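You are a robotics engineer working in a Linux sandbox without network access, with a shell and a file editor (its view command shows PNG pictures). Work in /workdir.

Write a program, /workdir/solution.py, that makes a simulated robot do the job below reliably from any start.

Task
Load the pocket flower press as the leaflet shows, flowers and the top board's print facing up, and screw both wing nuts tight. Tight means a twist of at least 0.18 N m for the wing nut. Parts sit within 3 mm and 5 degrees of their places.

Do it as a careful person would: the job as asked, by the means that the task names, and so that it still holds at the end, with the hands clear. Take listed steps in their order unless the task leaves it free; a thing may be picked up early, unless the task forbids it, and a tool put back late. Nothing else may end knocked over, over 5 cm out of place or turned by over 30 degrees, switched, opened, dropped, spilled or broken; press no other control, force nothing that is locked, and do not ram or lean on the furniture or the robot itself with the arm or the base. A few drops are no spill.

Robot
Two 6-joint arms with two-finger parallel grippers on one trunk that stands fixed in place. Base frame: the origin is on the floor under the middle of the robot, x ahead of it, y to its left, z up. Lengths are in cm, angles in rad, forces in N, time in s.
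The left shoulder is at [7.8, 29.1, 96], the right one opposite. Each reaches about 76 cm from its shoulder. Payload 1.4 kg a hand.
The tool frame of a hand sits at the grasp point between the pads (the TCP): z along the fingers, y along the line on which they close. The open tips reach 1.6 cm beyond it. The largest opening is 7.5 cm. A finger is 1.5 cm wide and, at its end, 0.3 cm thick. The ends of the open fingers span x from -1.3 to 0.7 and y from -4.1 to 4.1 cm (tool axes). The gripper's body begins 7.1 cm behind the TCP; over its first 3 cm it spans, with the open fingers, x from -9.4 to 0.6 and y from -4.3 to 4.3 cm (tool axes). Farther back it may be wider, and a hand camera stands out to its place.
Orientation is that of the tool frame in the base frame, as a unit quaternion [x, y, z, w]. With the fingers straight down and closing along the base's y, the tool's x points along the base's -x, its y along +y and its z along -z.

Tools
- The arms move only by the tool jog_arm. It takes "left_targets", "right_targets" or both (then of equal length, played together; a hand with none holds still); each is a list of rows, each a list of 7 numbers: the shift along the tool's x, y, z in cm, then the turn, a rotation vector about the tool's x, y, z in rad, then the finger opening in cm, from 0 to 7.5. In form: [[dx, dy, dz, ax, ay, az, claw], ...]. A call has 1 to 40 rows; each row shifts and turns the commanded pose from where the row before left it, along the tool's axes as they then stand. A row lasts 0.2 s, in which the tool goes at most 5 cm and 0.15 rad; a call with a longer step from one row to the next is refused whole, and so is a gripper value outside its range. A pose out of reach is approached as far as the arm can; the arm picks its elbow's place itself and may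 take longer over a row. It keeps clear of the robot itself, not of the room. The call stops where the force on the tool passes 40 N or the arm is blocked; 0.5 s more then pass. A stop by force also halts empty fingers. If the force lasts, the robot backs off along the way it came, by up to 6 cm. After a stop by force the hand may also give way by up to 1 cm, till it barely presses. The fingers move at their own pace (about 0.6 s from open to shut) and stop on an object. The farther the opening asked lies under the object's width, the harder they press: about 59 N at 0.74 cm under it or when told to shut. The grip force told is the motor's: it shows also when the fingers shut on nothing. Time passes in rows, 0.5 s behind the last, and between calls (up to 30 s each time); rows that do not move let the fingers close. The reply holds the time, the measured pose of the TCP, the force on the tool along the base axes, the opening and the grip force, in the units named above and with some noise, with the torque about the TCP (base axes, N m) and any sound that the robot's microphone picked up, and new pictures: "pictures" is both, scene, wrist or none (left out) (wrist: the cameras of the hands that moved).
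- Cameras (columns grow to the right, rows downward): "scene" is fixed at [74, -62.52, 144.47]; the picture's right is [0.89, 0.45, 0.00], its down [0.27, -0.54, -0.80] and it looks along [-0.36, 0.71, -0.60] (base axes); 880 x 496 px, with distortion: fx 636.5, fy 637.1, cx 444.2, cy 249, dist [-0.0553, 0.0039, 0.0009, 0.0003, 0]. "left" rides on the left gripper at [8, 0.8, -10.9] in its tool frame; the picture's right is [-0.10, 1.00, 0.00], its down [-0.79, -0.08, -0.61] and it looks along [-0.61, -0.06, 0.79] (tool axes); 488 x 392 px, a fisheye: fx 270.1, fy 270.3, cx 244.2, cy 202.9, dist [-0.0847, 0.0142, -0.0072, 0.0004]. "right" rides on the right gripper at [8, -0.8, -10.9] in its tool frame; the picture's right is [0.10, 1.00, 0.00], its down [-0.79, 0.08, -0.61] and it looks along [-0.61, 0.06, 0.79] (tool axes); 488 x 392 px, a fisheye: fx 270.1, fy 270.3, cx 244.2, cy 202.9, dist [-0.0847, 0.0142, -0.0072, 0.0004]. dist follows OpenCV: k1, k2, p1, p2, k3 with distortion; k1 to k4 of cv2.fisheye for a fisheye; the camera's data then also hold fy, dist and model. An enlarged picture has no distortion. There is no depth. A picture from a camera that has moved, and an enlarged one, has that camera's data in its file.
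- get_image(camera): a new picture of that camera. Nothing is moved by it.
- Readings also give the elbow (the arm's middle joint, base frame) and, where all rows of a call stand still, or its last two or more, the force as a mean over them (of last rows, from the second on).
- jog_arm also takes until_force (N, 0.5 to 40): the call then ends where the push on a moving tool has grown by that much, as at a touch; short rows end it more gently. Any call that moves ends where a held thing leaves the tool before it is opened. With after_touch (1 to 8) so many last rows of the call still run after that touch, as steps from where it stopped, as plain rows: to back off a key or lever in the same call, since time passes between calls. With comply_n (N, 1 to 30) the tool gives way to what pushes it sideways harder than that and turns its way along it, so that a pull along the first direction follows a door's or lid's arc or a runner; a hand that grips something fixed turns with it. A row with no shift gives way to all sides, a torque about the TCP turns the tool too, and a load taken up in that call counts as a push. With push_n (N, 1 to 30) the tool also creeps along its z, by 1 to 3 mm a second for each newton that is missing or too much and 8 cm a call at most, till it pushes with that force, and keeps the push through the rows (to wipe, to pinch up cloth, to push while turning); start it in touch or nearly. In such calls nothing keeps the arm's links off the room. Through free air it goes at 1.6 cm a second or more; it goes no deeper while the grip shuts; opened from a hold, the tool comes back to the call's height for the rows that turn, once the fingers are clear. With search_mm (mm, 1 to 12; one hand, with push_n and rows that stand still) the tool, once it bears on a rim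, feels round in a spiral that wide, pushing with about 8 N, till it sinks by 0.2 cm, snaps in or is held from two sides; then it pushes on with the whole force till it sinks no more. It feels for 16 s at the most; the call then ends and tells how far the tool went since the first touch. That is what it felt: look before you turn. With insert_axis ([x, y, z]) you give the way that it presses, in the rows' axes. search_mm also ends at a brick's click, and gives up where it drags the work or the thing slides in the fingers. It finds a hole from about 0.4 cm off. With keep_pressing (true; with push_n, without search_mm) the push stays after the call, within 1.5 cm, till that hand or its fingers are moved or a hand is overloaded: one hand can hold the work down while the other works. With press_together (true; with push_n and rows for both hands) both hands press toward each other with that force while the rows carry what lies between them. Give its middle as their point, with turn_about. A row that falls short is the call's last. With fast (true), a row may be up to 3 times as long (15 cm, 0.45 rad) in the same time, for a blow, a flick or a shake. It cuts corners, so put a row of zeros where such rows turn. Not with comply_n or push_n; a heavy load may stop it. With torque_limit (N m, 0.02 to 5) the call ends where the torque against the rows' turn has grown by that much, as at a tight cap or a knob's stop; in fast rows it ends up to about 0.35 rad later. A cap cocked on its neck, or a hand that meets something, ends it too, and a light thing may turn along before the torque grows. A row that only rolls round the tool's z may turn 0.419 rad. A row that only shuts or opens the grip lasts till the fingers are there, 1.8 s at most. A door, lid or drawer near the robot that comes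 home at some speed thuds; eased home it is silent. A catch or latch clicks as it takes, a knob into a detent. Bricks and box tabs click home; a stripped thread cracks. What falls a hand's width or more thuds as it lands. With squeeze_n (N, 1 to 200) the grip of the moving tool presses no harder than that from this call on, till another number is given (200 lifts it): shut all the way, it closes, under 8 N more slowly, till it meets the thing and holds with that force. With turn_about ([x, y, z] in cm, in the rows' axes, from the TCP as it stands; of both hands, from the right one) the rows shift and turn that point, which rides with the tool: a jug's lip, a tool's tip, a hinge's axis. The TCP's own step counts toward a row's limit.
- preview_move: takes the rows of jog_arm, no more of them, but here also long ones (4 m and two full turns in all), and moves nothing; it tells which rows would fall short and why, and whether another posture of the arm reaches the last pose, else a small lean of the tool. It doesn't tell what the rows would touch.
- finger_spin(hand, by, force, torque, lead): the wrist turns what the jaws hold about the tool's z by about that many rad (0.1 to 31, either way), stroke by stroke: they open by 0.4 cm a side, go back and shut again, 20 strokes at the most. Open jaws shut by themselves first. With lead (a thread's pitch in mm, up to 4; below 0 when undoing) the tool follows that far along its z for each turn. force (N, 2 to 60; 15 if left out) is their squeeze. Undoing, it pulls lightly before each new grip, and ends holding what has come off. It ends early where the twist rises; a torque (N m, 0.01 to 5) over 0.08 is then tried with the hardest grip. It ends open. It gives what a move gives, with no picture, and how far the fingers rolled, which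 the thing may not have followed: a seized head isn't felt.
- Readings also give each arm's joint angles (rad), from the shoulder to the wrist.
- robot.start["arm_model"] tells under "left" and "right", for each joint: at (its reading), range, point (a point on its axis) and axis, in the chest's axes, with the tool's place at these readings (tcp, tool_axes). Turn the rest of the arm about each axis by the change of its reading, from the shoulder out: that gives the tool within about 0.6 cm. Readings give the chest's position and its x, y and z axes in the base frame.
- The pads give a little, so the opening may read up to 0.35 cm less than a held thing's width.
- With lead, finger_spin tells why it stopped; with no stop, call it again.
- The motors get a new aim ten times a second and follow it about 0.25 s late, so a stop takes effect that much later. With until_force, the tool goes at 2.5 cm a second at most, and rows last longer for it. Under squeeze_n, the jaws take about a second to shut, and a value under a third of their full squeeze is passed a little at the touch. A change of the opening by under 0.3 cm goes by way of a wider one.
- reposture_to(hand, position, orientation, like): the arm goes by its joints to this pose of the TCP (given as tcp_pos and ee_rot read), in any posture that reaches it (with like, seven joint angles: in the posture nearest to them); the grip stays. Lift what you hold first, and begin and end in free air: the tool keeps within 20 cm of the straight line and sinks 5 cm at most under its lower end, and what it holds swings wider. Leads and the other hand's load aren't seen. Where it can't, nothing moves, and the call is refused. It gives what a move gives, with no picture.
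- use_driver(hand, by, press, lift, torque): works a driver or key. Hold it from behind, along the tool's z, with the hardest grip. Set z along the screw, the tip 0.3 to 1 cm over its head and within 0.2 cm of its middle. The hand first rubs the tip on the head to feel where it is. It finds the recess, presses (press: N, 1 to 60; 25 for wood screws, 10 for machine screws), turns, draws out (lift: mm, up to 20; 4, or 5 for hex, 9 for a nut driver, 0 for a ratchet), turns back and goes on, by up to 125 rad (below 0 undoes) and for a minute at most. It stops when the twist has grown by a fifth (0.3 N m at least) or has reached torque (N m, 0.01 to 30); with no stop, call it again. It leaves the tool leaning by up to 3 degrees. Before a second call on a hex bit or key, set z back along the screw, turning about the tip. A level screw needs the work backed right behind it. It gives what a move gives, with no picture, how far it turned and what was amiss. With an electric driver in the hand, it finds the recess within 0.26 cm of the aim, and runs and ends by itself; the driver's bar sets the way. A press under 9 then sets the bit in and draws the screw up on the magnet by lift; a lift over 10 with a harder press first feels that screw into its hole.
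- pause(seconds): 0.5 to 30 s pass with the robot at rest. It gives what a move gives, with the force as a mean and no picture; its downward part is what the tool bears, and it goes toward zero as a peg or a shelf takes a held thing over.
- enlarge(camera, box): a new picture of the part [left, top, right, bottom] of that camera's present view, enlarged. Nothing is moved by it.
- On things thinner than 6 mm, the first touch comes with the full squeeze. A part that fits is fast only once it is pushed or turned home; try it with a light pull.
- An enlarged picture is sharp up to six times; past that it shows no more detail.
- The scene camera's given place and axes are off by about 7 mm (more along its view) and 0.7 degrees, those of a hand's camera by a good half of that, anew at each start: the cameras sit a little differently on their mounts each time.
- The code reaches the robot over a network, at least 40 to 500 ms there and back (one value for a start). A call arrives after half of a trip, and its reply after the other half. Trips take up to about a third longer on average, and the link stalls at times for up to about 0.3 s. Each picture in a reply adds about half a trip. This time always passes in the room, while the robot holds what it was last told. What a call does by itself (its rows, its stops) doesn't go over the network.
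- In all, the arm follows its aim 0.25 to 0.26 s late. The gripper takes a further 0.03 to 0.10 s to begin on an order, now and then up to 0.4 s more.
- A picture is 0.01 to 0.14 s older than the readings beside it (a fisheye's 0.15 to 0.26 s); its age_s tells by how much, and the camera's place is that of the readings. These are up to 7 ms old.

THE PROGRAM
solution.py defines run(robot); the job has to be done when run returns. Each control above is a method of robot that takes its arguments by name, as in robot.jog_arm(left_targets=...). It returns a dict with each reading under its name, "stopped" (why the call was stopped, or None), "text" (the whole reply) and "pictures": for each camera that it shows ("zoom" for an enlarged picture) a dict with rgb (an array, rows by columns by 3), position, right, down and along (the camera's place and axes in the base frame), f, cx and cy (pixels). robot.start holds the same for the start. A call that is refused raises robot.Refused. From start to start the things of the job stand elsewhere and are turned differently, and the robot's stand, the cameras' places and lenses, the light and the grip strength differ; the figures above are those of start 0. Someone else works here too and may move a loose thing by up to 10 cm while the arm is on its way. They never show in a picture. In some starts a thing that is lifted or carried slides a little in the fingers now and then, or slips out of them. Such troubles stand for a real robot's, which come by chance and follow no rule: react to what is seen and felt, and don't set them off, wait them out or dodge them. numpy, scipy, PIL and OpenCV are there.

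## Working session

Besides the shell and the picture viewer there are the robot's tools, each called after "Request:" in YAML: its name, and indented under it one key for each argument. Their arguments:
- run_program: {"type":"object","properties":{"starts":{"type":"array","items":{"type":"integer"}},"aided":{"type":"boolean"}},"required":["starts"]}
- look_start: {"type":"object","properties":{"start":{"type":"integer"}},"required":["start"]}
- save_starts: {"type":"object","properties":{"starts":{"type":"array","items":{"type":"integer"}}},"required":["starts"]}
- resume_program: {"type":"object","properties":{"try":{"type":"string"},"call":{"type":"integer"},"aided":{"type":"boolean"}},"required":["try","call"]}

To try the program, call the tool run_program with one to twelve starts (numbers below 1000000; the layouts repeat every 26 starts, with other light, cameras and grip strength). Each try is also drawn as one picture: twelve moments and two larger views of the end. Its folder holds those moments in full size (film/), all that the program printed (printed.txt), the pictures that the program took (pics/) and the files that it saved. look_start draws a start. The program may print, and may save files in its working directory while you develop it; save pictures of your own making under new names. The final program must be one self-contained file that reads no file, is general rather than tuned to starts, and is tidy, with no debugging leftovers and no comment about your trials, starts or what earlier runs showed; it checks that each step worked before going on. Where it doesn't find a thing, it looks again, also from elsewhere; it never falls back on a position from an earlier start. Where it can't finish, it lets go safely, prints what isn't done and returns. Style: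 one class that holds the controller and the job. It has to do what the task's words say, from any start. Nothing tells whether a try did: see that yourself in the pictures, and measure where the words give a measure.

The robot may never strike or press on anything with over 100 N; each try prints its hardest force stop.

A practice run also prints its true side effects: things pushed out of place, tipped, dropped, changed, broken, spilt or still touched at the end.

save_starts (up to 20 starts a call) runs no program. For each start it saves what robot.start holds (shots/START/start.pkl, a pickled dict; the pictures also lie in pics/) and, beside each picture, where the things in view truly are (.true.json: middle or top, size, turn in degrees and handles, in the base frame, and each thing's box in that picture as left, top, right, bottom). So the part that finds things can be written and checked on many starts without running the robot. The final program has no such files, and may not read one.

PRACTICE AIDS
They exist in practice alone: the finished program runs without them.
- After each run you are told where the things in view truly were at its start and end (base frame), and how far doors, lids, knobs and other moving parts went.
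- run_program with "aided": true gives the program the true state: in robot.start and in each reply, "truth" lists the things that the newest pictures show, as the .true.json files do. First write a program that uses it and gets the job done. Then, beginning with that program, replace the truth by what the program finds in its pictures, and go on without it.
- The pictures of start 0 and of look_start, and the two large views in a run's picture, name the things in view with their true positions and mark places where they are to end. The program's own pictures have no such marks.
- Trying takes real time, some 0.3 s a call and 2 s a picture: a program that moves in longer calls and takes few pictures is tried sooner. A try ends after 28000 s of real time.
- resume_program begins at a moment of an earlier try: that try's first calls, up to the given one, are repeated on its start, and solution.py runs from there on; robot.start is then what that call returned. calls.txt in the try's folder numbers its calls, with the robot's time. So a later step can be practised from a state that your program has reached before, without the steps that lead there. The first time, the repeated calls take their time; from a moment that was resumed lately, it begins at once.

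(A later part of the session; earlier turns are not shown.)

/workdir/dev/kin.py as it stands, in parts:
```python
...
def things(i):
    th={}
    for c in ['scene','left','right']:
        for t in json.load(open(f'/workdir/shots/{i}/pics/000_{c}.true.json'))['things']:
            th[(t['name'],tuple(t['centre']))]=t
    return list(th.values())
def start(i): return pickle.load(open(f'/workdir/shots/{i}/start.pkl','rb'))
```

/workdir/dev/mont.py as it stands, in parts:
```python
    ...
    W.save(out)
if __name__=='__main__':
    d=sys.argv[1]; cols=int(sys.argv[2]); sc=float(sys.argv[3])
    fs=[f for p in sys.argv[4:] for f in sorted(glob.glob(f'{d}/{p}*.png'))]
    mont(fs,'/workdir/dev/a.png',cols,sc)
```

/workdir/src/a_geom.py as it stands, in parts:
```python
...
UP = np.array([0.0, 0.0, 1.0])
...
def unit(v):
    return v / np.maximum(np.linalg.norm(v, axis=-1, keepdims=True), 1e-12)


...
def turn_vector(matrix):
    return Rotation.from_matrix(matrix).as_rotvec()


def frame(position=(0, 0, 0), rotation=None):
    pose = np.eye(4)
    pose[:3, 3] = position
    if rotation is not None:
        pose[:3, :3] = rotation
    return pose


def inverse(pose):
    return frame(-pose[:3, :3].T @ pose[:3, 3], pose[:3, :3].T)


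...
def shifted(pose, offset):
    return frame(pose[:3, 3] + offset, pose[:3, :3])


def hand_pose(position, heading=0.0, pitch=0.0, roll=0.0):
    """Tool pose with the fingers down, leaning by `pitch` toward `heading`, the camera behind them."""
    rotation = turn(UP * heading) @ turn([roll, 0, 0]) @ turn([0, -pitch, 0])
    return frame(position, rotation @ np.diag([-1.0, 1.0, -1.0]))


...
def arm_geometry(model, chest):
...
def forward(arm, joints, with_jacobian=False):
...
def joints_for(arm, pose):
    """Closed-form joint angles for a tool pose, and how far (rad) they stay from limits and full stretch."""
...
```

```bash
cd /workdir; cat > dev/lib1.py <<'E'
import pickle
np.set_printoptions(precision=2,suppress=True,linewidth=200)
D=np.radians
class B:
    def __init__(s,robot):
        s.r=robot; s.st=dict(robot.start); s.log=[]; s.cmd={}; s.w={}; s.A={}
        for h in ('left','right'):
            s.cmd[h]=s.pose(h); s.w[h]=s.st[h+'_width']; s.A[h]=arm_geometry(s.st['arm_model'][h],np.array(s.st['chest position']))
        s.log.append(dict(robot.start,call=('start',{}),tag='start',state={a:b for a,b in s.st.items() if a!='pictures'},cmd=dict(s.cmd)))
        s.T=list(robot.start.get('truth',[]))
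    def pose(s,h): return frame(s.st[h+'_tcp_pos'],Rotation.from_quat(s.st[h+'_ee_rot']).as_matrix())
    def call(s,name,tag='',**k):
        r=getattr(s.r,name)(**k); s.st.update(r)
        rec=dict(r); rec['tag']=tag
        rec['call']=(name,k); rec['cmd']=dict(s.cmd); rec['state']={a:b for a,b in s.st.items() if a!='pictures'}
        s.log.append(rec)
        ex=[l for l in r['text'].split('\n') if not l.startswith(('left','right_','right j','chest','clock')) and 'times; it has' not in l]
        if ex: print('   >>',ex)
        return r
    def save(s): pickle.dump(s.log,open('log.pkl','wb'))
    def feas(s,h,p,heading,pitch0=0,margin=0.06):
        for pit in range(pitch0,56,2):
            T=hand_pose(p,D(heading),D(pit))
            if joints_for(s.A[h],T)[1]>margin: return T
    def rows(s,h,poses):
        rows=[]; a=s.cmd[h]
        for b in poses:
            d=inverse(a)@b; rows.append([*map(float,d[:3,3]),*map(float,turn_vector(d[:3,:3])),s.w[h]]); a=b
        s.cmd[h]=a; return rows
    def go(s,h,T=None,w=None,step=2.5,dq=0.08,hold=1,tag='',show=True,**k):
        T0=s.cmd[h]; T=T0 if T is None else T
        if w is not None: s.w[h]=w
        q0,_=joints_for(s.A[h],T0); q1,m=joints_for(s.A[h],T)
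        if m<0: print('UNREACHABLE',tag,m); return
        n=int(max(1,np.ceil(np.linalg.norm(T[:3,3]-T0[:3,3])/step),np.ceil(np.abs(q1-q0).max()/dq))); n=min(n,40-hold)
        poses=[forward(s.A[h],q0+(q1-q0)*(i+1)/n) for i in range(n-1)]+[T]*(1+hold)
        k.setdefault('pictures','none')
        r=s.call('jog_arm',tag,**{h+'_targets':s.rows(h,poses)},**k)
        if show: s.show(h,tag,r)
        return r
    def show(s,h,tag,r):
        T=s.cmd[h]; M=s.pose(h)
        print(len(s.log)-1,tag,h[0],'t',r.get('clock'),'pos',M[:3,3],'err',M[:3,3]-T[:3,3],'rot',np.degrees(turn_vector(M[:3,:3]@T[:3,:3].T)).round(1),'F',s.st[h+'_ft_force'],'T',s.st[h+'_torque'],'w',s.st[h+'_width'],s.st[h+'_finger_force'],r.get('stopped') or '',flush=True)
    def truth(s,name,r=None):
        return [t for t in (r['truth'] if r else s.T) if t['name']==name]
    def zoom(s,cam,u,v,z,tag=''):
        W,H=(880,496) if cam=='scene' else (488,392)
        return s.call('enlarge',tag,camera=cam,box=[u-W/2/z,v-H/2/z,u+W/2/z,v+H/2/z])
E
cat > dev/e2.py <<'E'
def run(robot):
    b=B(robot)
    t=b.truth('pocket press base')[0]; c=np.array(t['centre']); y=(t['yaw']+90)%180-90
    P=lambda c,z:np.array([c[0],c[1],z])
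    try:
        b.go('right',hand_pose([22,-48,95],D(-30)),tag='parkr',show=False)
        b.go('left',b.feas('left',P(c,90),y),pictures='wrist',tag='base90',show=False)
        b.zoom('left',244,140,2,'base90')
        b.go('left',b.feas('left',P(c,84.5),y),pictures='wrist',tag='base84',show=False)
        b.zoom('left',244,150,1.8,'base84')
        b.zoom('left',244,170,2.2,'open')
        b.go('left',w=1.5,hold=3,tag='w1.5',show=False); b.zoom('left',244,180,5,'w1.5')
        b.go('left',w=7.5,hold=3,show=False)
        for dy,pit in((50,0),(-50,0),(0,25)):
            T=b.feas('left',P(c,87),y+dy,pit)
            if T is not None: b.go('left',T,tag='baseview',show=False); b.zoom('left',244,150,1.6,'baseview')
        for n in ('vent card','daisy blotter','top board'):
            for t in b.truth(n):
                T=b.feas('left',P(t['centre'],87),(t['yaw']+90)%180-90)
                if T is not None:
                    b.go('left',T,tag=n,show=False); b.zoom('left',244,140,1.8,n)
        t=b.truth('fern blotter')[0]
        T=b.feas('left',P(c+(np.array(t['centre'])-c)*0.4,88),-40,10)
        if T is not None: b.go('left',T,tag='fern',show=False); b.zoom('left',244,196,2,'fern')
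        b.go('left',hand_pose([28,45,95],D(30)),tag='parkl',show=False)
        b.call('get_image','scene',camera='scene')
        t=b.truth('wing nut')+b.truth('thick washer'); pc=np.mean([a['centre'] for a in t],axis=0)
        hd=np.degrees(np.arctan2(pc[1]+30,pc[0]-6))
        b.go('right',b.feas('right',[38,-25,90],hd),show=False)
        b.go('right',b.feas('right',P(pc,85),hd),pictures='wrist',tag='peg',show=False); b.zoom('right',244,150,2.5,'peg')
        b.zoom('right',244,170,2.2,'open')
        b.go('right',w=1.5,hold=3,tag='w1.5',show=False); b.zoom('right',244,180,5,'w1.5')
        b.go('right',b.feas('right',P(pc,82),hd,20),w=7.5,tag='peg2',show=False); b.zoom('right',244,180,2.5,'peg2')
        b.go('right',b.feas('right',P(pc,87),hd,20),show=False)
        for d in (0,):
            T=b.feas('right',P(c-np.array([2,2,0]),87),43+d)
            if T is not None: b.go('right',T,tag='baseview',show=False); b.zoom('right',244,150,1.6,'baseview')
        b.go('right',hand_pose([22,-48,95],D(-30)),tag='parkr',show=False)
        # push the base sideways with shut fingers
        ax=np.array([np.cos(D(y)),np.sin(D(y)),0]); sd=np.cross(UP,ax)
        b.go('left',b.feas('left',P(c,88),y),w=0,show=False)
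        b.go('left',b.feas('left',P(c-ax*3.5,82),y),show=False)
        T=b.feas('left',P(c-ax*3.5,81.5),y); b.go('left',T,tag='pre')
        for i in range(1,8):
            r=b.go('left',shifted(T,-ax*0.6*i),tag='push')
        r=b.call('get_image','scene',camera='scene'); print(b.truth('pocket press base',r),c)
        b.go('left',shifted(T,UP*6-ax*2),show=False)
    finally: b.save()
E
cat src/a_geom.py dev/lib1.py dev/e2.py > solution.py
```

```text
(no output)
```

Request:
run_program:
  starts: [0,3,13,6]
  aided: true

```text
start 0: the program ran to its end; ended at 79 s after 51 calls; force stops 0; side effects: none; picture: runs/005_start0/film.png
truly, at the start (base frame, cm): pocket press base middle [43.3, 8.3, 78.9], turned -52.0 degrees; fern blotter middle [62.3, -2.9, 77.8], turned -16.0 degrees; vent card middle [46.7, 17.7, 77.8], turned -45.0 degrees; daisy blotter middle [31.7, 37.3, 77.8], turned -48.0 degrees; vent card middle [32.8, 0.4, 77.8], turned -57.0 degrees; top board middle [39.1, 42.6, 78.1], turned -37.0 degrees; thick washer middle [45.5, -10.2, 78.0], turned -30.0 degrees; thick washer middle [50.3, -13.0, 78.0], turned -30.0 degrees; wing nut middle [47.7, -6.4, 77.7], turned -30.0 degrees; wing nut middle [52.5, -9.2, 77.7], turned -30.0 degrees; waxed sheet middle [23.3, 27.6, 76.0], turned 135.0 degrees; drying rest middle [32.8, 0.4, 76.8], turned -57.0 degrees; drying rest middle [46.7, 17.7, 76.8], turned -45.0 degrees; drying rest middle [39.1, 42.6, 76.8], turned -37.0 degrees; peg board middle [49.0, -9.7, 77.0], turned -30.0 degrees; paper cup middle [27.4, 52.9, 80.5], turned 135.0 degrees
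truly, at the end (base frame, cm): pocket press base middle [42.4, 9.5, 78.9], turned -46.0 degrees; fern blotter middle [59.8, -10.5, 77.8], turned -33.0 degrees; vent card middle [45.6, 16.5, 77.8], turned -61.0 degrees; daisy blotter middle [31.7, 37.3, 77.8], turned -48.0 degrees; vent card middle [32.8, 0.4, 77.8], turned -57.0 degrees; top board middle [39.1, 42.6, 78.1], turned -37.0 degrees; thick washer middle [45.4, -10.2, 78.0], turned -31.0 degrees; thick washer middle [50.2, -13.1, 78.0], turned -31.0 degrees; wing nut middle [47.7, -6.4, 77.7], turned -31.0 degrees; wing nut middle [52.4, -9.4, 77.7], turned -31.0 degrees; drying rest middle [46.0, 16.8, 76.8], turned -56.0 degrees; drying rest middle [32.8, 0.4, 76.8], turned -57.0 degrees; waxed sheet middle [23.3, 27.6, 76.0], turned 135.0 degrees; peg board middle [48.9, -9.8, 77.0], turned -32.0 degrees; drying rest middle [31.7, 37.3, 76.8], turned -48.0 degrees; drying rest middle [39.1, 42.6, 76.8], turned -37.0 degrees
   >> ['taken']
42 pre l t 70.5 pos [40.86 10.82 81.37] err [-0.29 -0.24 -0.13] rot [0.1 0.6 0. ] F [2.8, -2.4, 0.4] T [0.0, 0.04, 0.04] w 0.0 42.7 
43 push l t 71.5 pos [40.38 11.33 80.94] err [-0.4  -0.2  -0.56] rot [0.4 1.2 0. ] F [4.4, -3.1, -0.4] T [-0.02, 0.08, 0.05] w 0.0 42.8 
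44 push l t 72.5 pos [40.07 11.73 81.05] err [-0.34 -0.27 -0.45] rot [0.3 1.  0.2] F [4.4, -2.6, -0.9] T [-0.02, 0.09, 0.03] w 0.0 42.8 
45 push l t 73.5 pos [39.68 12.2  80.98] err [-0.36 -0.28 -0.52] rot [0.3 1.  0.2] F [3.2, -2.5, -0.4] T [0.0, 0.04, 0.06] w 0.0 43.5 
46 push l t 74.4 pos [39.29 12.74 81.01] err [-0.38 -0.21 -0.49] rot [0.3 1.  0.2] F [4.0, -2.1, -0.2] T [-0.05, 0.08, 0.05] w 0.0 43.4 
47 push l t 75.4 pos [38.9  13.16 81.04] err [-0.4  -0.26 -0.46] rot [0.3 1.  0.2] F [3.8, -2.9, -1.3] T [0.03, 0.04, 0.05] w 0.0 43.2 
48 push l t 76.4 pos [38.66 13.58 81.1 ] err [-0.27 -0.31 -0.4 ] rot [0.3 0.9 0.2] F [4.1, -2.7, -0.8] T [0.03, 0.11, 0.03] w 0.0 42.8 
49 push l t 77.3 pos [38.6  13.87 81.19] err [ 0.04 -0.5  -0.31] rot [-0.1  0.3  0. ] F [3.4, -3.2, -1.3] T [0.0, 0.05, 0.03] w 0.0 42.9 
   >> ['taken']
[{'name': 'pocket press base', 'centre': [42.5, 9.5, 78.9], 'size': [16.0, 7.2, 5.8], 'yaw': -46.0, 'tilt': 0, 'foot_top_z': [76.0, 81.8]}] [43.3  8.3 78.9]

start 3: the program ran to its end; ended at 84 s after 51 calls; force stops 0; side effects: none; picture: runs/005_start3/film.png
truly, at the start (base frame, cm): pocket press base middle [45.0, 0.3, 78.9], turned -41.0 degrees; fern blotter middle [64.4, -8.9, 77.8], turned -21.0 degrees; vent card middle [53.4, 7.7, 77.8], turned -45.0 degrees; daisy blotter middle [37.2, 24.7, 77.8], turned -41.0 degrees; vent card middle [41.2, -9.7, 77.8], turned -48.0 degrees; top board middle [44.1, 28.7, 78.1], turned -43.0 degrees; thick washer middle [50.1, -21.1, 78.0], turned -64.0 degrees; thick washer middle [52.6, -26.1, 78.0], turned -64.0 degrees; wing nut middle [53.0, -18.9, 77.7], turned 115.0 degrees; wing nut middle [56.5, -24.2, 77.7], turned -64.0 degrees; waxed sheet middle [26.9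, 17.0, 76.0], turned 135.0 degrees; drying rest middle [37.2, 24.7, 76.8], turned -41.0 degrees; peg board middle [53.3, -22.7, 77.0], turned -64.0 degrees; drying rest middle [53.4, 7.7, 76.8], turned -45.0 degrees; drying rest middle [44.1, 28.7, 76.8], turned -43.0 degrees; paper cup middle [30.9, 42.3, 80.5], turned 135.0 degrees
truly, at the end (base frame, cm): pocket press base middle [43.2, 1.7, 78.9], turned -39.0 degrees; fern blotter middle [64.4, -8.9, 77.8], turned -21.0 degrees; vent card middle [53.4, 7.7, 77.8], turned -45.0 degrees; daisy blotter middle [37.2, 24.7, 77.8], turned -41.0 degrees; vent card middle [41.2, -9.7, 77.8], turned -48.0 degrees; top board middle [44.1, 28.7, 78.1], turned -43.0 degrees; thick washer middle [50.1, -21.1, 78.0], turned -64.0 degrees; thick washer middle [52.6, -26.1, 78.0], turned -64.0 degrees; wing nut middle [53.0, -18.9, 77.7], turned 115.0 degrees; wing nut middle [56.5, -24.2, 77.7], turned -64.0 degrees; drying rest middle [53.4, 7.7, 76.8], turned -45.0 degrees; drying rest middle [41.2, -9.7, 76.8], turned -48.0 degrees; waxed sheet middle [26.9, 17.0, 76.0], turned 135.0 degrees; drying rest middle [37.2, 24.7, 76.8], turned -41.0 degrees; drying rest middle [44.1, 28.7, 76.8], turned -43.0 degrees; drying rest middle [64.4, -8.9, 76.8], turned -21.0 degrees
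   >> ['taken']
42 pre l t 75.0 pos [42.14  2.63 81.32] err [-0.22  0.03 -0.18] rot [0.  0.7 0.1] F [4.5, -2.7, -0.1] T [0.02, 0.05, 0.0] w 0.0 41.2 
43 push l t 76.1 pos [41.57  3.05 80.83] err [-0.34  0.06 -0.67] rot [0.6 1.2 0.1] F [5.5, -4.5, -1.1] T [0.03, 0.08, -0.01] w 0.0 41.0 
44 push l t 77.1 pos [41.09  3.42 81.02] err [-0.36  0.04 -0.48] rot [0.4 1.  0.3] F [6.1, -4.3, -0.1] T [0.03, 0.05, 0.03] w 0.0 40.9 
45 push l t 78.1 pos [40.92  3.62 81.04] err [-0.08 -0.16 -0.46] rot [-0.2  0.2  0.3] F [7.6, -5.6, 0.0] T [0.0, 0.05, 0.0] w 0.0 40.7 
46 push l t 79.1 pos [40.63  3.87 81.08] err [ 0.08 -0.3  -0.42] rot [-0.4  0.   0.3] F [5.5, -4.6, 0.1] T [0.0, 0.06, -0.01] w 0.0 41.2 
47 push l t 80.2 pos [40.22  4.16 81.15] err [ 0.13 -0.4  -0.35] rot [-0.5 -0.1  0.3] F [5.5, -4.1, -0.5] T [-0.02, 0.08, 0.02] w 0.0 41.4 
48 push l t 81.2 pos [39.73  4.53 81.16] err [ 0.09 -0.43 -0.34] rot [-0.5 -0.2  0.3] F [4.8, -3.8, 0.3] T [0.0, 0.03, 0.0] w 0.0 41.5 
49 push l t 82.2 pos [39.2   4.93 81.14] err [ 0.01 -0.42 -0.36] rot [-0.4 -0.1  0.3] F [4.7, -4.4, -1.0] T [-0.01, 0.07, 0.04] w 0.0 41.5 
   >> ['taken']
[{'name': 'pocket press base', 'centre': [43.3, 1.7, 78.9], 'size': [16.0, 7.2, 5.8], 'yaw': -39.0, 'tilt': 0, 'foot_top_z': [76.0, 81.8]}] [45.   0.3 78.9]

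start 13: the program crashed; ended at 0 s after 1 calls; force stops 0; side effects: none; picture: runs/005_start13/film.png
truly, at the start (base frame, cm): pocket press base middle [41.4, 4.4, 78.9], turned -47.0 degrees; fern blotter middle [63.3, -11.8, 77.8], turned -50.0 degrees; vent card middle [48.8, 8.7, 77.8], turned -43.0 degrees; daisy blotter middle [37.3, 22.1, 77.8], turned -45.0 degrees; vent card middle [32.3, -0.6, 77.8], turned -51.0 degrees; top board middle [42.5, 31.0, 78.1], turned -49.0 degrees; thick washer middle [46.2, -17.4, 78.0], turned -49.0 degrees; thick washer middle [49.9, -21.6, 78.0], turned -49.0 degrees; wing nut middle [49.6, -14.5, 77.7], turned -49.0 degrees; wing nut middle [53.2, -18.7, 77.7], turned -49.0 degrees; waxed sheet middle [26.9, 17.0, 76.0], turned 135.0 degrees; drying rest middle [37.3, 22.1, 76.8], turned -45.0 degrees; drying rest middle [32.3, -0.6, 76.8], turned -51.0 degrees; drying rest middle [48.8, 8.7, 76.8], turned -43.0 degrees; drying rest middle [42.5, 31.0, 76.8], turned -49.0 degrees; paper cup middle [30.9, 42.3, 80.5], turned 135.0 degrees
truly, at the end (base frame, cm): pocket press base middle [41.4, 4.4, 78.9], turned -47.0 degrees; fern blotter middle [63.3, -11.8, 77.8], turned -50.0 degrees; vent card middle [48.8, 8.7, 77.8], turned -43.0 degrees; daisy blotter middle [37.3, 22.1, 77.8], turned -45.0 degrees; vent card middle [32.3, -0.6, 77.8], turned -51.0 degrees; top board middle [42.5, 31.0, 78.1], turned -49.0 degrees; thick washer middle [46.2, -17.4, 78.0], turned -49.0 degrees; thick washer middle [49.9, -21.6, 78.0], turned -49.0 degrees; wing nut middle [49.6, -14.5, 77.7], turned -49.0 degrees; wing nut middle [53.2, -18.7, 77.7], turned -49.0 degrees; waxed sheet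 middle [26.9, 17.0, 76.0], turned 135.0 degrees; drying rest middle [37.3, 22.1, 76.8], turned -45.0 degrees; drying rest middle [32.3, -0.6, 76.8], turned -51.0 degrees; drying rest middle [48.8, 8.7, 76.8], turned -43.0 degrees; drying rest middle [42.5, 31.0, 76.8], turned -49.0 degrees; paper cup middle [30.9, 42.3, 80.5], turned 135.0 degrees
Traceback (most recent call last):
  File "solution.py", line 168, in run
    b.go('right',hand_pose([22,-48,95],D(-30)),tag='parkr',show=False)
    ~~~~^^^^^^^^^^^^^^^^^^^^^^^^^^^^^^^^^^^^^^^^^^^^^^^^^^^^^^^^^^^^^^
  File "solution.py", line 152, in go
    r=s.call('jog_arm',tag,**{h+'_targets':s.rows(h,poses)},**k)
  File "solution.py", line 127, in call
    r=getattr(s.r,name)(**k); s.st.update(r)
Refused: 7.51 is not a number from 0 to 7.5

start 6: the program ran to its end; ended at 90 s after 51 calls; force stops 0; side effects: none; picture: runs/005_start6/film.png
truly, at the start (base frame, cm): pocket press base middle [46.9, 19.2, 78.9], turned -42.0 degrees; fern blotter middle [65.9, 10.7, 77.8], turned -41.0 degrees; vent card middle [53.7, 24.7, 77.8], turned -45.0 degrees; daisy blotter middle [40.2, 42.0, 77.8], turned -48.0 degrees; vent card middle [40.3, 13.7, 77.8], turned -47.0 degrees; top board middle [44.8, 50.3, 78.1], turned -50.0 degrees; thick washer middle [49.4, 1.3, 78.0], turned -38.0 degrees; thick washer middle [53.8, -2.2, 78.0], turned -38.0 degrees; wing nut middle [52.2, 4.8, 77.7], turned -38.0 degrees; wing nut middle [56.6, 1.3, 77.7], turned -38.0 degrees; waxed sheet middle [30.4, 34.6, 76.0], turned 135.0 degrees; drying rest middle [40.3, 13.7, 76.8], turned -47.0 degrees; drying rest middle [53.7, 24.7, 76.8], turned -45.0 degrees; drying rest middle [44.8, 50.3, 76.8],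 turned -50.0 degrees; peg board middle [53.0, 1.3, 77.0], turned -38.0 degrees; paper cup middle [34.5, 60.0, 80.5], turned 135.0 degrees
truly, at the end (base frame, cm): pocket press base middle [44.6, 19.6, 78.9], turned -51.0 degrees; fern blotter middle [65.3, 7.5, 77.8], turned -31.0 degrees; vent card middle [52.6, 18.4, 77.8], turned -58.0 degrees; daisy blotter middle [40.2, 42.0, 77.8], turned -48.0 degrees; vent card middle [40.3, 13.7, 77.8], turned -47.0 degrees; top board middle [44.8, 50.3, 78.1], turned -50.0 degrees; thick washer middle [49.4, 1.3, 78.0], turned -38.0 degrees; thick washer middle [53.8, -2.2, 78.0], turned -38.0 degrees; wing nut middle [52.2, 4.8, 77.7], turned -38.0 degrees; wing nut middle [56.6, 1.3, 77.7], turned -38.0 degrees; drying rest middle [52.7, 18.6, 76.8], turned -56.0 degrees; waxed sheet middle [30.4, 34.6, 76.0], turned 135.0 degrees; drying rest middle [40.2, 42.0, 76.8], turned -48.0 degrees; peg board middle [53.0, 1.3, 77.0], turned -38.0 degrees; drying rest middle [44.8, 50.3, 76.8], turned -50.0 degrees; drying rest middle [65.2, 8.5, 76.8], turned -31.0 degrees
   >> ['taken']
42 pre l t 79.4 pos [44.31 21.41 81.33] err [ 0.01 -0.13 -0.17] rot [-0.   0.5  0.5] F [2.8, -1.0, -1.3] T [0.02, 0.05, 0.07] w 0.0 42.7 
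43 push l t 80.7 pos [43.83 21.79 80.95] err [-0.02 -0.15 -0.55] rot [0.  1.  0.5] F [4.3, -1.8, -0.1] T [0.0, 0.01, 0.04] w 0.0 42.8 
44 push l t 81.8 pos [43.47 22.23 81.06] err [ 0.06 -0.11 -0.44] rot [0.  0.7 0.5] F [5.0, -1.0, -0.6] T [-0.01, 0.06, 0.02] w 0.0 42.7 
45 push l t 83.0 pos [42.9  22.65 80.99] err [-0.06 -0.1  -0.51] rot [0.  1.  0.5] F [4.7, -1.2, -1.2] T [0.02, 0.05, 0.04] w 0.0 42.5 
46 push l t 84.3 pos [42.65 22.9  81.09] err [ 0.13 -0.25 -0.41] rot [-0.1  0.4  0.5] F [4.6, -1.3, -0.3] T [0.04, 0.02, 0.04] w 0.0 42.8 
47 push l t 85.5 pos [42.46 23.17 81.2 ] err [ 0.39 -0.38 -0.3 ] rot [-0.2 -0.3  0.4] F [5.5, -2.3, -0.1] T [0.04, 0.02, 0.03] w 0.0 42.7 
48 push l t 86.7 pos [42.   23.65 81.24] err [ 0.38 -0.3  -0.26] rot [-0.3 -0.1  0.4] F [4.2, -1.2, -0.6] T [0.08, 0.05, 0.05] w 0.0 42.8 
49 push l t 87.9 pos [41.53 24.06 81.22] err [ 0.35 -0.29 -0.28] rot [-0.3 -0.2  0.4] F [4.9, -1.8, -0.4] T [0.12, 0.02, 0.0] w 0.0 42.2 
   >> ['taken']
[{'name': 'pocket press base', 'centre': [44.8, 19.4, 78.9], 'size': [16.0, 7.2, 5.8], 'yaw': -52.0, 'tilt': 0, 'foot_top_z': [76.0, 81.8]}] [46.9 19.2 78.9]
```

```bash
cd /workdir; ls runs
```

```text
003_start0
004_start0
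005_start0
005_start13
005_start3
005_start6
```

```bash
cd /workdir; cat > dev/moves.py <<'E'
import pickle,sys,numpy as np
L=pickle.load(open(sys.argv[1]+'/log.pkl','rb'))
known=[]
for i,r in enumerate(L):
    for t in r.get('truth',[]) or []:
        c=np.array(t['centre']); same=[k for k in known if k['name']==t['name']]
        d=[np.linalg.norm(k['centre']-c) for k in same]
        if same and min(d)<0.15 and abs(same[int(np.argmin(d))]['yaw']-t['yaw'])<2: continue
        if i>0 and t['name'] in ('pocket press base','fern blotter','vent card','daisy blotter','top board','peg board','wing nut','thick washer','drying rest'): print(i,r['tag'],r['call'][0],r['state']['clock'],t['name'],t['centre'],t['yaw'],t['tilt'],'near',np.round(min(d),1) if d else None)
        known.append(dict(t,centre=c))
E
python3 dev/moves.py runs/005_start0; echo; python3 dev/moves.py runs/005_start6; head -30 runs/005_start0/printed.txt | cut -c1-250
```

```text
2 base90 jog_arm 4.5 drying rest [62.3, -2.9, 76.8] -16.0 0 near 25.8
24 fern jog_arm 36.5 fern blotter [60.2, -10.1, 77.8] -37.0 0 near 7.5
24 fern jog_arm 36.5 vent card [45.6, 16.3, 77.8] -63.0 0 near 1.8
24 fern jog_arm 36.5 drying rest [46.0, 16.8, 76.8] -56.0 0 near 1.1
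24 fern jog_arm 36.5 drying rest [60.6, -9.5, 76.8] -36.0 0 near 6.8
26 parkl jog_arm 41.5 pocket press base [42.5, 9.4, 78.9] -46.0 0 near 1.4
26 parkl jog_arm 41.5 fern blotter [59.8, -10.5, 77.8] -33.0 0 near 0.6
26 parkl jog_arm 41.5 vent card [45.6, 16.5, 77.8] -61.0 0 near 0.2
26 parkl jog_arm 41.5 wing nut [52.4, -9.4, 77.7] -31.0 0 near 0.2
28  jog_arm 45.0 peg board [48.9, -9.8, 77.0] -32.0 0 near 0.1
29 peg jog_arm 48.5 drying rest [60.1, -9.9, 76.8] -32.0 0 near 0.6
29 peg jog_arm 48.5 drying rest [31.7, 37.3, 76.8] -48.0 0 near 9.1

2 base90 jog_arm 4.9 drying rest [65.9, 10.7, 76.8] -41.0 0 near 18.6
24 fern jog_arm 43.4 pocket press base [46.4, 18.5, 78.9] -47.0 0 near 0.9
24 fern jog_arm 43.4 fern blotter [65.6, 8.1, 77.8] -34.0 0 near 2.6
24 fern jog_arm 43.4 vent card [53.1, 18.7, 78.7] -49.0 32 near 6.1
24 fern jog_arm 43.4 drying rest [53.0, 19.2, 76.8] -48.0 0 near 5.5
24 fern jog_arm 43.4 drying rest [65.6, 9.1, 76.8] -34.0 0 near 1.6
26 parkl jog_arm 48.2 pocket press base [45.9, 18.3, 78.9] -51.0 0 near 0.5
26 parkl jog_arm 48.2 fern blotter [65.3, 7.5, 77.8] -31.0 0 near 0.7
26 parkl jog_arm 48.2 vent card [52.7, 18.3, 78.1] -54.0 11 near 0.8
29 peg jog_arm 55.8 drying rest [65.2, 8.5, 76.8] -31.0 0 near 0.7
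29 peg jog_arm 55.8 drying rest [52.7, 18.6, 76.8] -56.0 0 near 0.7
29 peg jog_arm 55.8 drying rest [40.2, 42.0, 76.8] -48.0 0 near 9.5
47 push jog_arm 85.5 pocket press base [45.7, 18.5, 78.9] -52.0 0 near 0.3
48 push jog_arm 86.7 pocket press base [45.2, 19.0, 78.9] -52.0 0 near 0.7
48 push jog_arm 86.7 vent card [52.6, 18.4, 77.9] -57.0 4 near 0.2
49 push jog_arm 87.9 pocket press base [44.8, 19.4, 78.9] -52.0 0 near 0.6
51  jog_arm 90.2 pocket press base [44.6, 19.6, 78.9] -51.0 0 near 0.3
   >> ['taken']
42 pre l t 70.5 pos [40.86 10.82 81.37] err [-0.29 -0.24 -0.13] rot [0.1 0.6 0. ] F [2.8, -2.4, 0.4] T [0.0, 0.04, 0.04] w 0.0 42.7 
43 push l t 71.5 pos [40.38 11.33 80.94] err [-0.4  -0.2  -0.56] rot [0.4 1.2 0. ] F [4.4, -3.1, -0.4] T [-0.02, 0.08, 0.05] w 0.0 42.8 
44 push l t 72.5 pos [40.07 11.73 81.05] err [-0.34 -0.27 -0.45] rot [0.3 1.  0.2] F [4.4, -2.6, -0.9] T [-0.02, 0.09, 0.03] w 0.0 42.8 
45 push l t 73.5 pos [39.68 12.2  80.98] err [-0.36 -0.28 -0.52] rot [0.3 1.  0.2] F [3.2, -2.5, -0.4] T [0.0, 0.04, 0.06] w 0.0 43.5 
46 push l t 74.4 pos [39.29 12.74 81.01] err [-0.38 -0.21 -0.49] rot [0.3 1.  0.2] F [4.0, -2.1, -0.2] T [-0.05, 0.08, 0.05] w 0.0 43.4 
47 push l t 75.4 pos [38.9  13.16 81.04] err [-0.4  -0.26 -0.46] rot [0.3 1.  0.2] F [3.8, -2.9, -1.3] T [0.03, 0.04, 0.05] w 0.0 43.2 
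48 push l t 76.4 pos [38.66 13.58 81.1 ] err [-0.27 -0.31 -0.4 ] rot [0.3 0.9 0.2] F [4.1, -2.7, -0.8] T [0.03, 0.11, 0.03] w 0.0 42.8 
49 push l t 77.3 pos [38.6  13.87 81.19] err [ 0.04 -0.5  -0.31] rot [-0.1  0.3  0. ] F [3.4, -3.2, -1.3] T [0.0, 0.05, 0.03] w 0.0 42.9 
   >> ['taken']
[{'name': 'pocket press base', 'centre': [42.5, 9.5, 78.9], 'size': [16.0, 7.2, 5.8], 'yaw': -46.0, 'tilt': 0, 'foot_top_z': [76.0, 81.8]}] [43.3  8.3 78.9]
```

View /workdir/runs/005_start0/film.png

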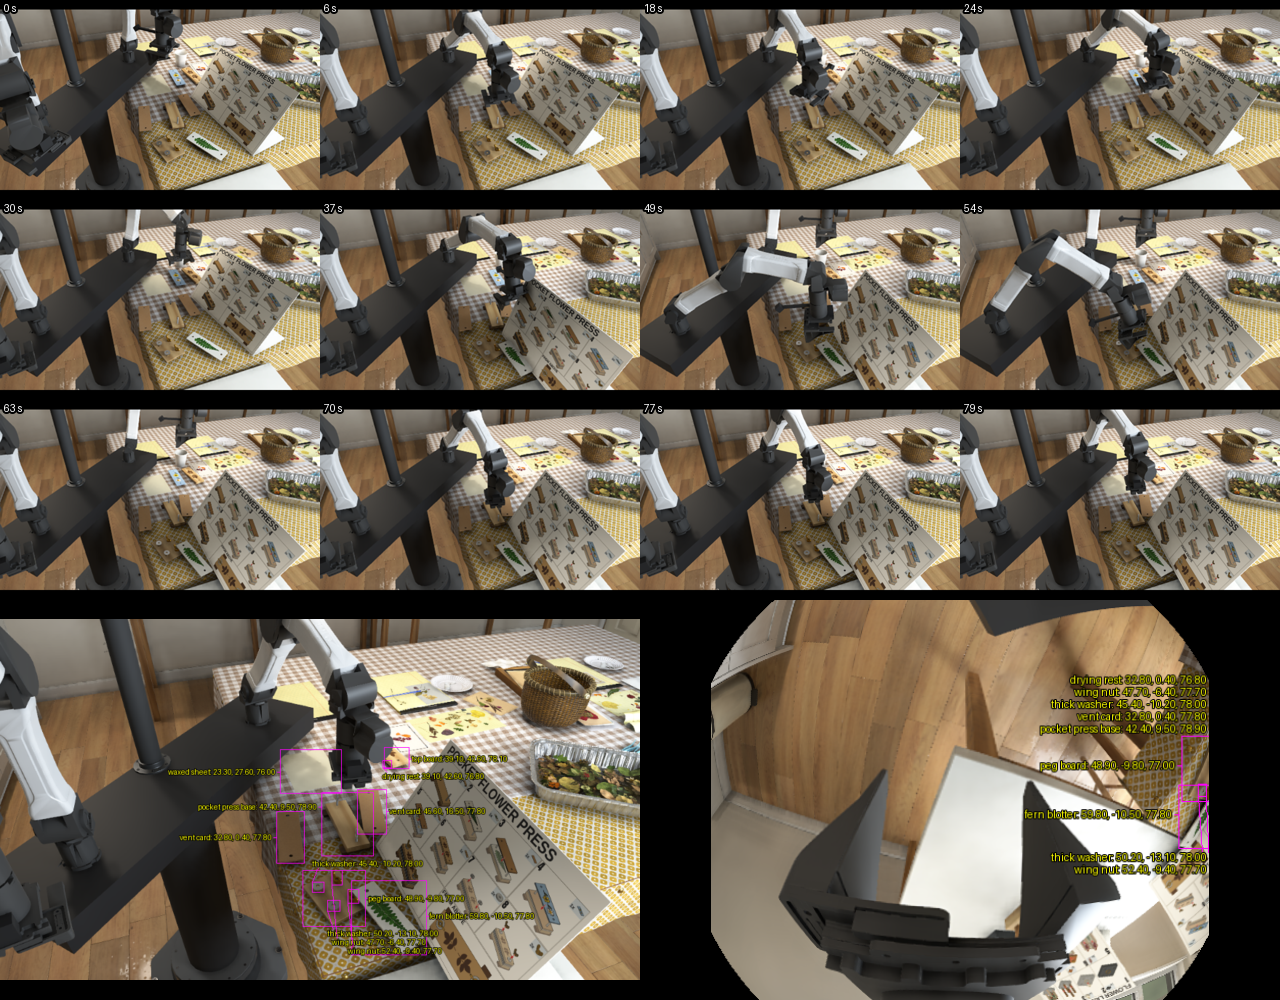

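```bash
cd /workdir; cat > src/b_cam.py <<'E'


def lens(view, x, y):
    """Distorted image-plane coordinates of the ideal ones."""
    r2 = x * x + y * y
    if view.model == "fisheye":
        radius = np.sqrt(r2) + 1e-12
        angle = np.arctan(radius)
        scale = angle * np.polyval([*view.dist[3::-1], 1.0], angle ** 2) / radius
        return x * scale, y * scale
    if view.model == "radial":
        k1, k2, p1, p2, k3 = view.dist
        r2 = np.minimum(r2, 1.5)
        scale = 1 + r2 * (k1 + r2 * (k2 + r2 * k3))
        return (x * scale + 2 * p1 * x * y + p2 * (r2 + 2 * x * x),
                y * scale + 2 * p2 * x * y + p1 * (r2 + 2 * y * y))
    return x, y


def make_view(picture):
    """A camera with its picture as brightness and two colour channels, all logarithmic."""
    axes = np.column_stack([picture["right"], picture["down"], picture["along"]])
    view = Record(pose=frame(picture["position"], Rotation.from_matrix(axes).as_matrix()),
                  focal=np.array([picture["f"], picture.get("fy", picture["f"])]),
                  centre=np.array([picture["cx"], picture["cy"]]), model=picture.get("model"),
                  dist=picture.get("dist"), size=np.array(picture["rgb"].shape[1::-1]), rgb=picture["rgb"])
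    red, green, blue = np.log(picture["rgb"].astype(np.float32) + 12).transpose(2, 0, 1)
    view.image = np.dstack([(red + 2 * green + blue) / 4, red - green, green - blue])
    return view


def project(view, points):
    local = (np.asarray(points, float) - view.pose[:3, 3]) @ view.pose[:3, :3]
    depth = np.maximum(local[..., 2], 1e-3)
    return np.stack(lens(view, local[..., 0] / depth, local[..., 1] / depth), -1) * view.focal + view.centre


def ray(view, pixels):
    wanted = (np.asarray(pixels, float) - view.centre) / view.focal
    ideal = wanted.copy()
    for _ in range(40 if view.model else 0):
        ideal += wanted - np.stack(lens(view, ideal[..., 0], ideal[..., 1]), -1)
    return unit(np.concatenate([ideal, np.ones_like(ideal[..., :1])], -1)) @ view.pose[:3, :3].T


def on_plane(view, pixels, height):
    direction = ray(view, pixels)
    return view.pose[:3, 3] + direction * (height - view.pose[2, 3]) / direction[..., 2:]
E
cat > dev/leaf.py <<'E'
exec(open('/workdir/src/a_geom.py').read()+open('/workdir/src/b_cam.py').read())
import pickle; from kin import things
np.set_printoptions(precision=1,suppress=True,linewidth=200)
C={0:[(603,100),(823,231),(697,400),(527,241)],3:[(534,76),(788,158),(712,350),(474,228)],6:[(596,113),(797,283),(665,428),(511,243)],1:[(563,20),(778,153),(676,291),(496,157)],23:[(658,78),(856,310),(685,432),(551,206)],
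 19:[(609,62),(814,180),(703,332),(539,198)],17:[(645,74),(880,248),(713,414),(550,216)],12:[(587,70),(809,231),(682,376),(509,204)],14:[(622,90),(837,287),(690,423),(532,218)]}
for i,c in C.items():
    v=make_view(pickle.load(open(f'/workdir/shots/{i}/start.pkl','rb'))['pictures']['scene']); c=np.array(c,float)
    br,bl=on_plane(v,c[2:],76.1)
    def f(x):
        u=unit(br-bl); n=np.cross(UP,u); up=(UP*np.cos(x[1])+n*np.sin(x[1]))*x[0]
        return (project(v,[bl+up,br+up])-c[:2]).ravel()
    r=least_squares(f,[28,0.3]); th=things(i)
    w=[t['centre'] for t in th if t['name']=='waxed sheet'][0]; b=[t['centre'] for t in th if t['name']=='pocket press base'][0]
    print(i,'bl',bl,'br',br,'w %.1f yaw %.1f h %.1f lean %.1f'%(np.linalg.norm(br-bl),np.degrees(np.arctan2(*(br-bl)[1::-1])),r.x[0],np.degrees(r.x[1])),r.fun,'rel wax',(bl-w)[:2],'rel base',(bl-b)[:2])
print([ (i,[t['centre'][:2] for t in things(i) if t['name']=='waxed sheet']) for i in range(26)])
E
cd dev; python3 leaf.py
```

```text
0 bl [45.6 26.7 76.1] br [79.5  3.  76.1] w 41.3 yaw -34.9 h 27.6 lean 28.6 [ 0.9  1.9 -1.2 -2. ] rel wax [22.3 -0.9] rel base [ 2.3 18.4]
3 bl [50.  21.1 76.1] br [86.7 -6.8 76.1] w 46.1 yaw -37.3 h 28.3 lean 26.7 [-6.4  0.9 11.1  2.5] rel wax [23.1  4.1] rel base [ 5.  20.8]
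6 bl [52.  32.1 76.1] br [85.5  6.7 76.1] w 42.1 yaw -37.2 h 27.8 lean 30.2 [-1.5 -0.9  2.1  1.9] rel wax [21.6 -2.5] rel base [ 5.1 12.9]Traceback (most recent call last):
  File "/workdir/dev/leaf.py", line 13, in <module>
    w=[t['centre'] for t in th if t['name']=='waxed sheet'][0]; b=[t['centre'] for t in th if t['name']=='pocket press base'][0]
      ~~~~~~~~~~~~~~~~~~~~~~~~~~~~~~~~~~~~~~~~~~~~~~~~~~~~~^^^
IndexError: list index out of range
```

```bash
cd /workdir/dev; sed -i "s/w=\[t\['centre'\] for t in th if t\['name'\]=='waxed sheet'\]\[0\]/w=([t['centre'] for t in th if t['name']=='waxed sheet']+[[0,0,0]])[0]/" leaf.py; python3 leaf.py
```

```text
0 bl [45.6 26.7 76.1] br [79.5  3.  76.1] w 41.3 yaw -34.9 h 27.6 lean 28.6 [ 0.9  1.9 -1.2 -2. ] rel wax [22.3 -0.9] rel base [ 2.3 18.4]
3 bl [50.  21.1 76.1] br [86.7 -6.8 76.1] w 46.1 yaw -37.3 h 28.3 lean 26.7 [-6.4  0.9 11.1  2.5] rel wax [23.1  4.1] rel base [ 5.  20.8]
6 bl [52.  32.1 76.1] br [85.5  6.7 76.1] w 42.1 yaw -37.2 h 27.8 lean 30.2 [-1.5 -0.9  2.1  1.9] rel wax [21.6 -2.5] rel base [ 5.1 12.9]
1 bl [53.2 20.2 76.1] br [85.5 -5.1 76.1] w 41.0 yaw -38.1 h 27.5 lean 31.2 [-0.9  1.1  1.4 -0.5] rel wax [53.2 20.2] rel base [12.5 17.4]
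23 bl [54.5 17.9 76.1] br [89.1 -5.7 76.1] w 42.0 yaw -34.3 h 27.4 lean 30.0 [-0.1 -1.4  0.7  2.3] rel wax [24.1 -2.6] rel base [ 5.9 14.6]
19 bl [55.5 33.5 76.1] br [84.   3.6 76.1] w 41.3 yaw -46.4 h 28.6 lean 28.1 [ 0.8  1.7 -1.4 -2.1] rel wax [28.6  9.5] rel base [11.1 26.7]
17 bl [53.7 26.4 76.1] br [87.7  0.6 76.1] w 42.6 yaw -37.2 h 28.9 lean 29.4 [ 3.2 -3.6 -2.5  2.4] rel wax [26.8  2.4] rel base [10.3 20.3]
12 bl [49.2 20.1 76.1] br [80.6 -8.2 76.1] w 42.3 yaw -42.1 h 27.6 lean 30.1 [ 0.6 -1.3 -0.3  1.3] rel wax [22.3  3.1] rel base [ 8.1 16.1]
14 bl [45.9 18.5 76.1] br [83.1 -3.  76.1] w 42.9 yaw -30.0 h 27.4 lean 29.4 [ 0.2 -2.7  1.1  3.9] rel wax [22.6 -2. ] rel base [ 3.4 15.9]
[(0, [[23.3, 27.6]]), (1, []), (2, [[26.9, 24.0]]), (3, [[26.9, 17.0]]), (4, [[23.3, 20.5]]), (5, [[26.9, 17.0]]), (6, [[30.4, 34.6]]), (7, [[26.9, 24.0]]), (8, [[26.9, 24.0]]), (9, [[26.9, 24.0]]), (10, [[26.9, 24.0]]), (11, [[26.9, 17.0]]), (12, [[26.9, 17.0]]), (13, [[26.9, 17.0]]), (14, [[23.3, 20.5]]), (15, [[26.9, 24.0]]), (16, [[26.9, 17.0]]), (17, [[26.9, 24.0]]), (18, [[23.3, 20.5]]), (19, [[26.9, 24.0]]), (20, [[23.3, 20.5]]), (21, [[23.3, 20.5]]), (22, [[26.9, 17.0]]), (23, [[30.4, 20.5]]), (24, [[26.9, 17.0]]), (25, [[26.9, 24.0]])]
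```

```bash
cd /workdir; cat > dev/lm.py <<'E'
import pickle,sys,numpy as np,cv2
def sheet(items,out='/workdir/dev/a.png',cols=4,scale=1.0):
    h=int(max(i[1].shape[0] for i in items)*scale); w=int(max(i[1].shape[1] for i in items)*scale)
    W=np.zeros((h*((len(items)+cols-1)//cols),w*cols,3),np.uint8)
    for k,(t,im) in enumerate(items):
        im=cv2.resize(np.ascontiguousarray(im),None,fx=scale,fy=scale,interpolation=cv2.INTER_AREA if scale<1 else cv2.INTER_CUBIC)[:h,:w].copy()
        cv2.putText(im,t,(4,16),0,0.55,(255,0,255),2)
        W[(k//cols)*h:(k//cols)*h+im.shape[0],(k%cols)*w:(k%cols)*w+im.shape[1]]=im
    cv2.imwrite(out,W[...,::-1])
if __name__=='__main__':
    L=pickle.load(open(sys.argv[1]+'/log.pkl','rb')); cols=int(sys.argv[2]); sc=float(sys.argv[3]); it=[]
    for i,r in enumerate(L):
        for c,p in (r.get('pictures') or {}).items():
            if str(i) in sys.argv[4:] or (r['tag'] in sys.argv[4:] and c=='zoom'): it.append((f"{i} {r['tag']} {c}",p['rgb']))
    sheet(it,cols=cols,scale=sc)
E
python3 dev/lm.py runs/005_start3 4 0.9 base90 base84 w1.5 baseview "vent card" "daisy blotter" "top board" fern peg peg2
```

```text
(no output)
```

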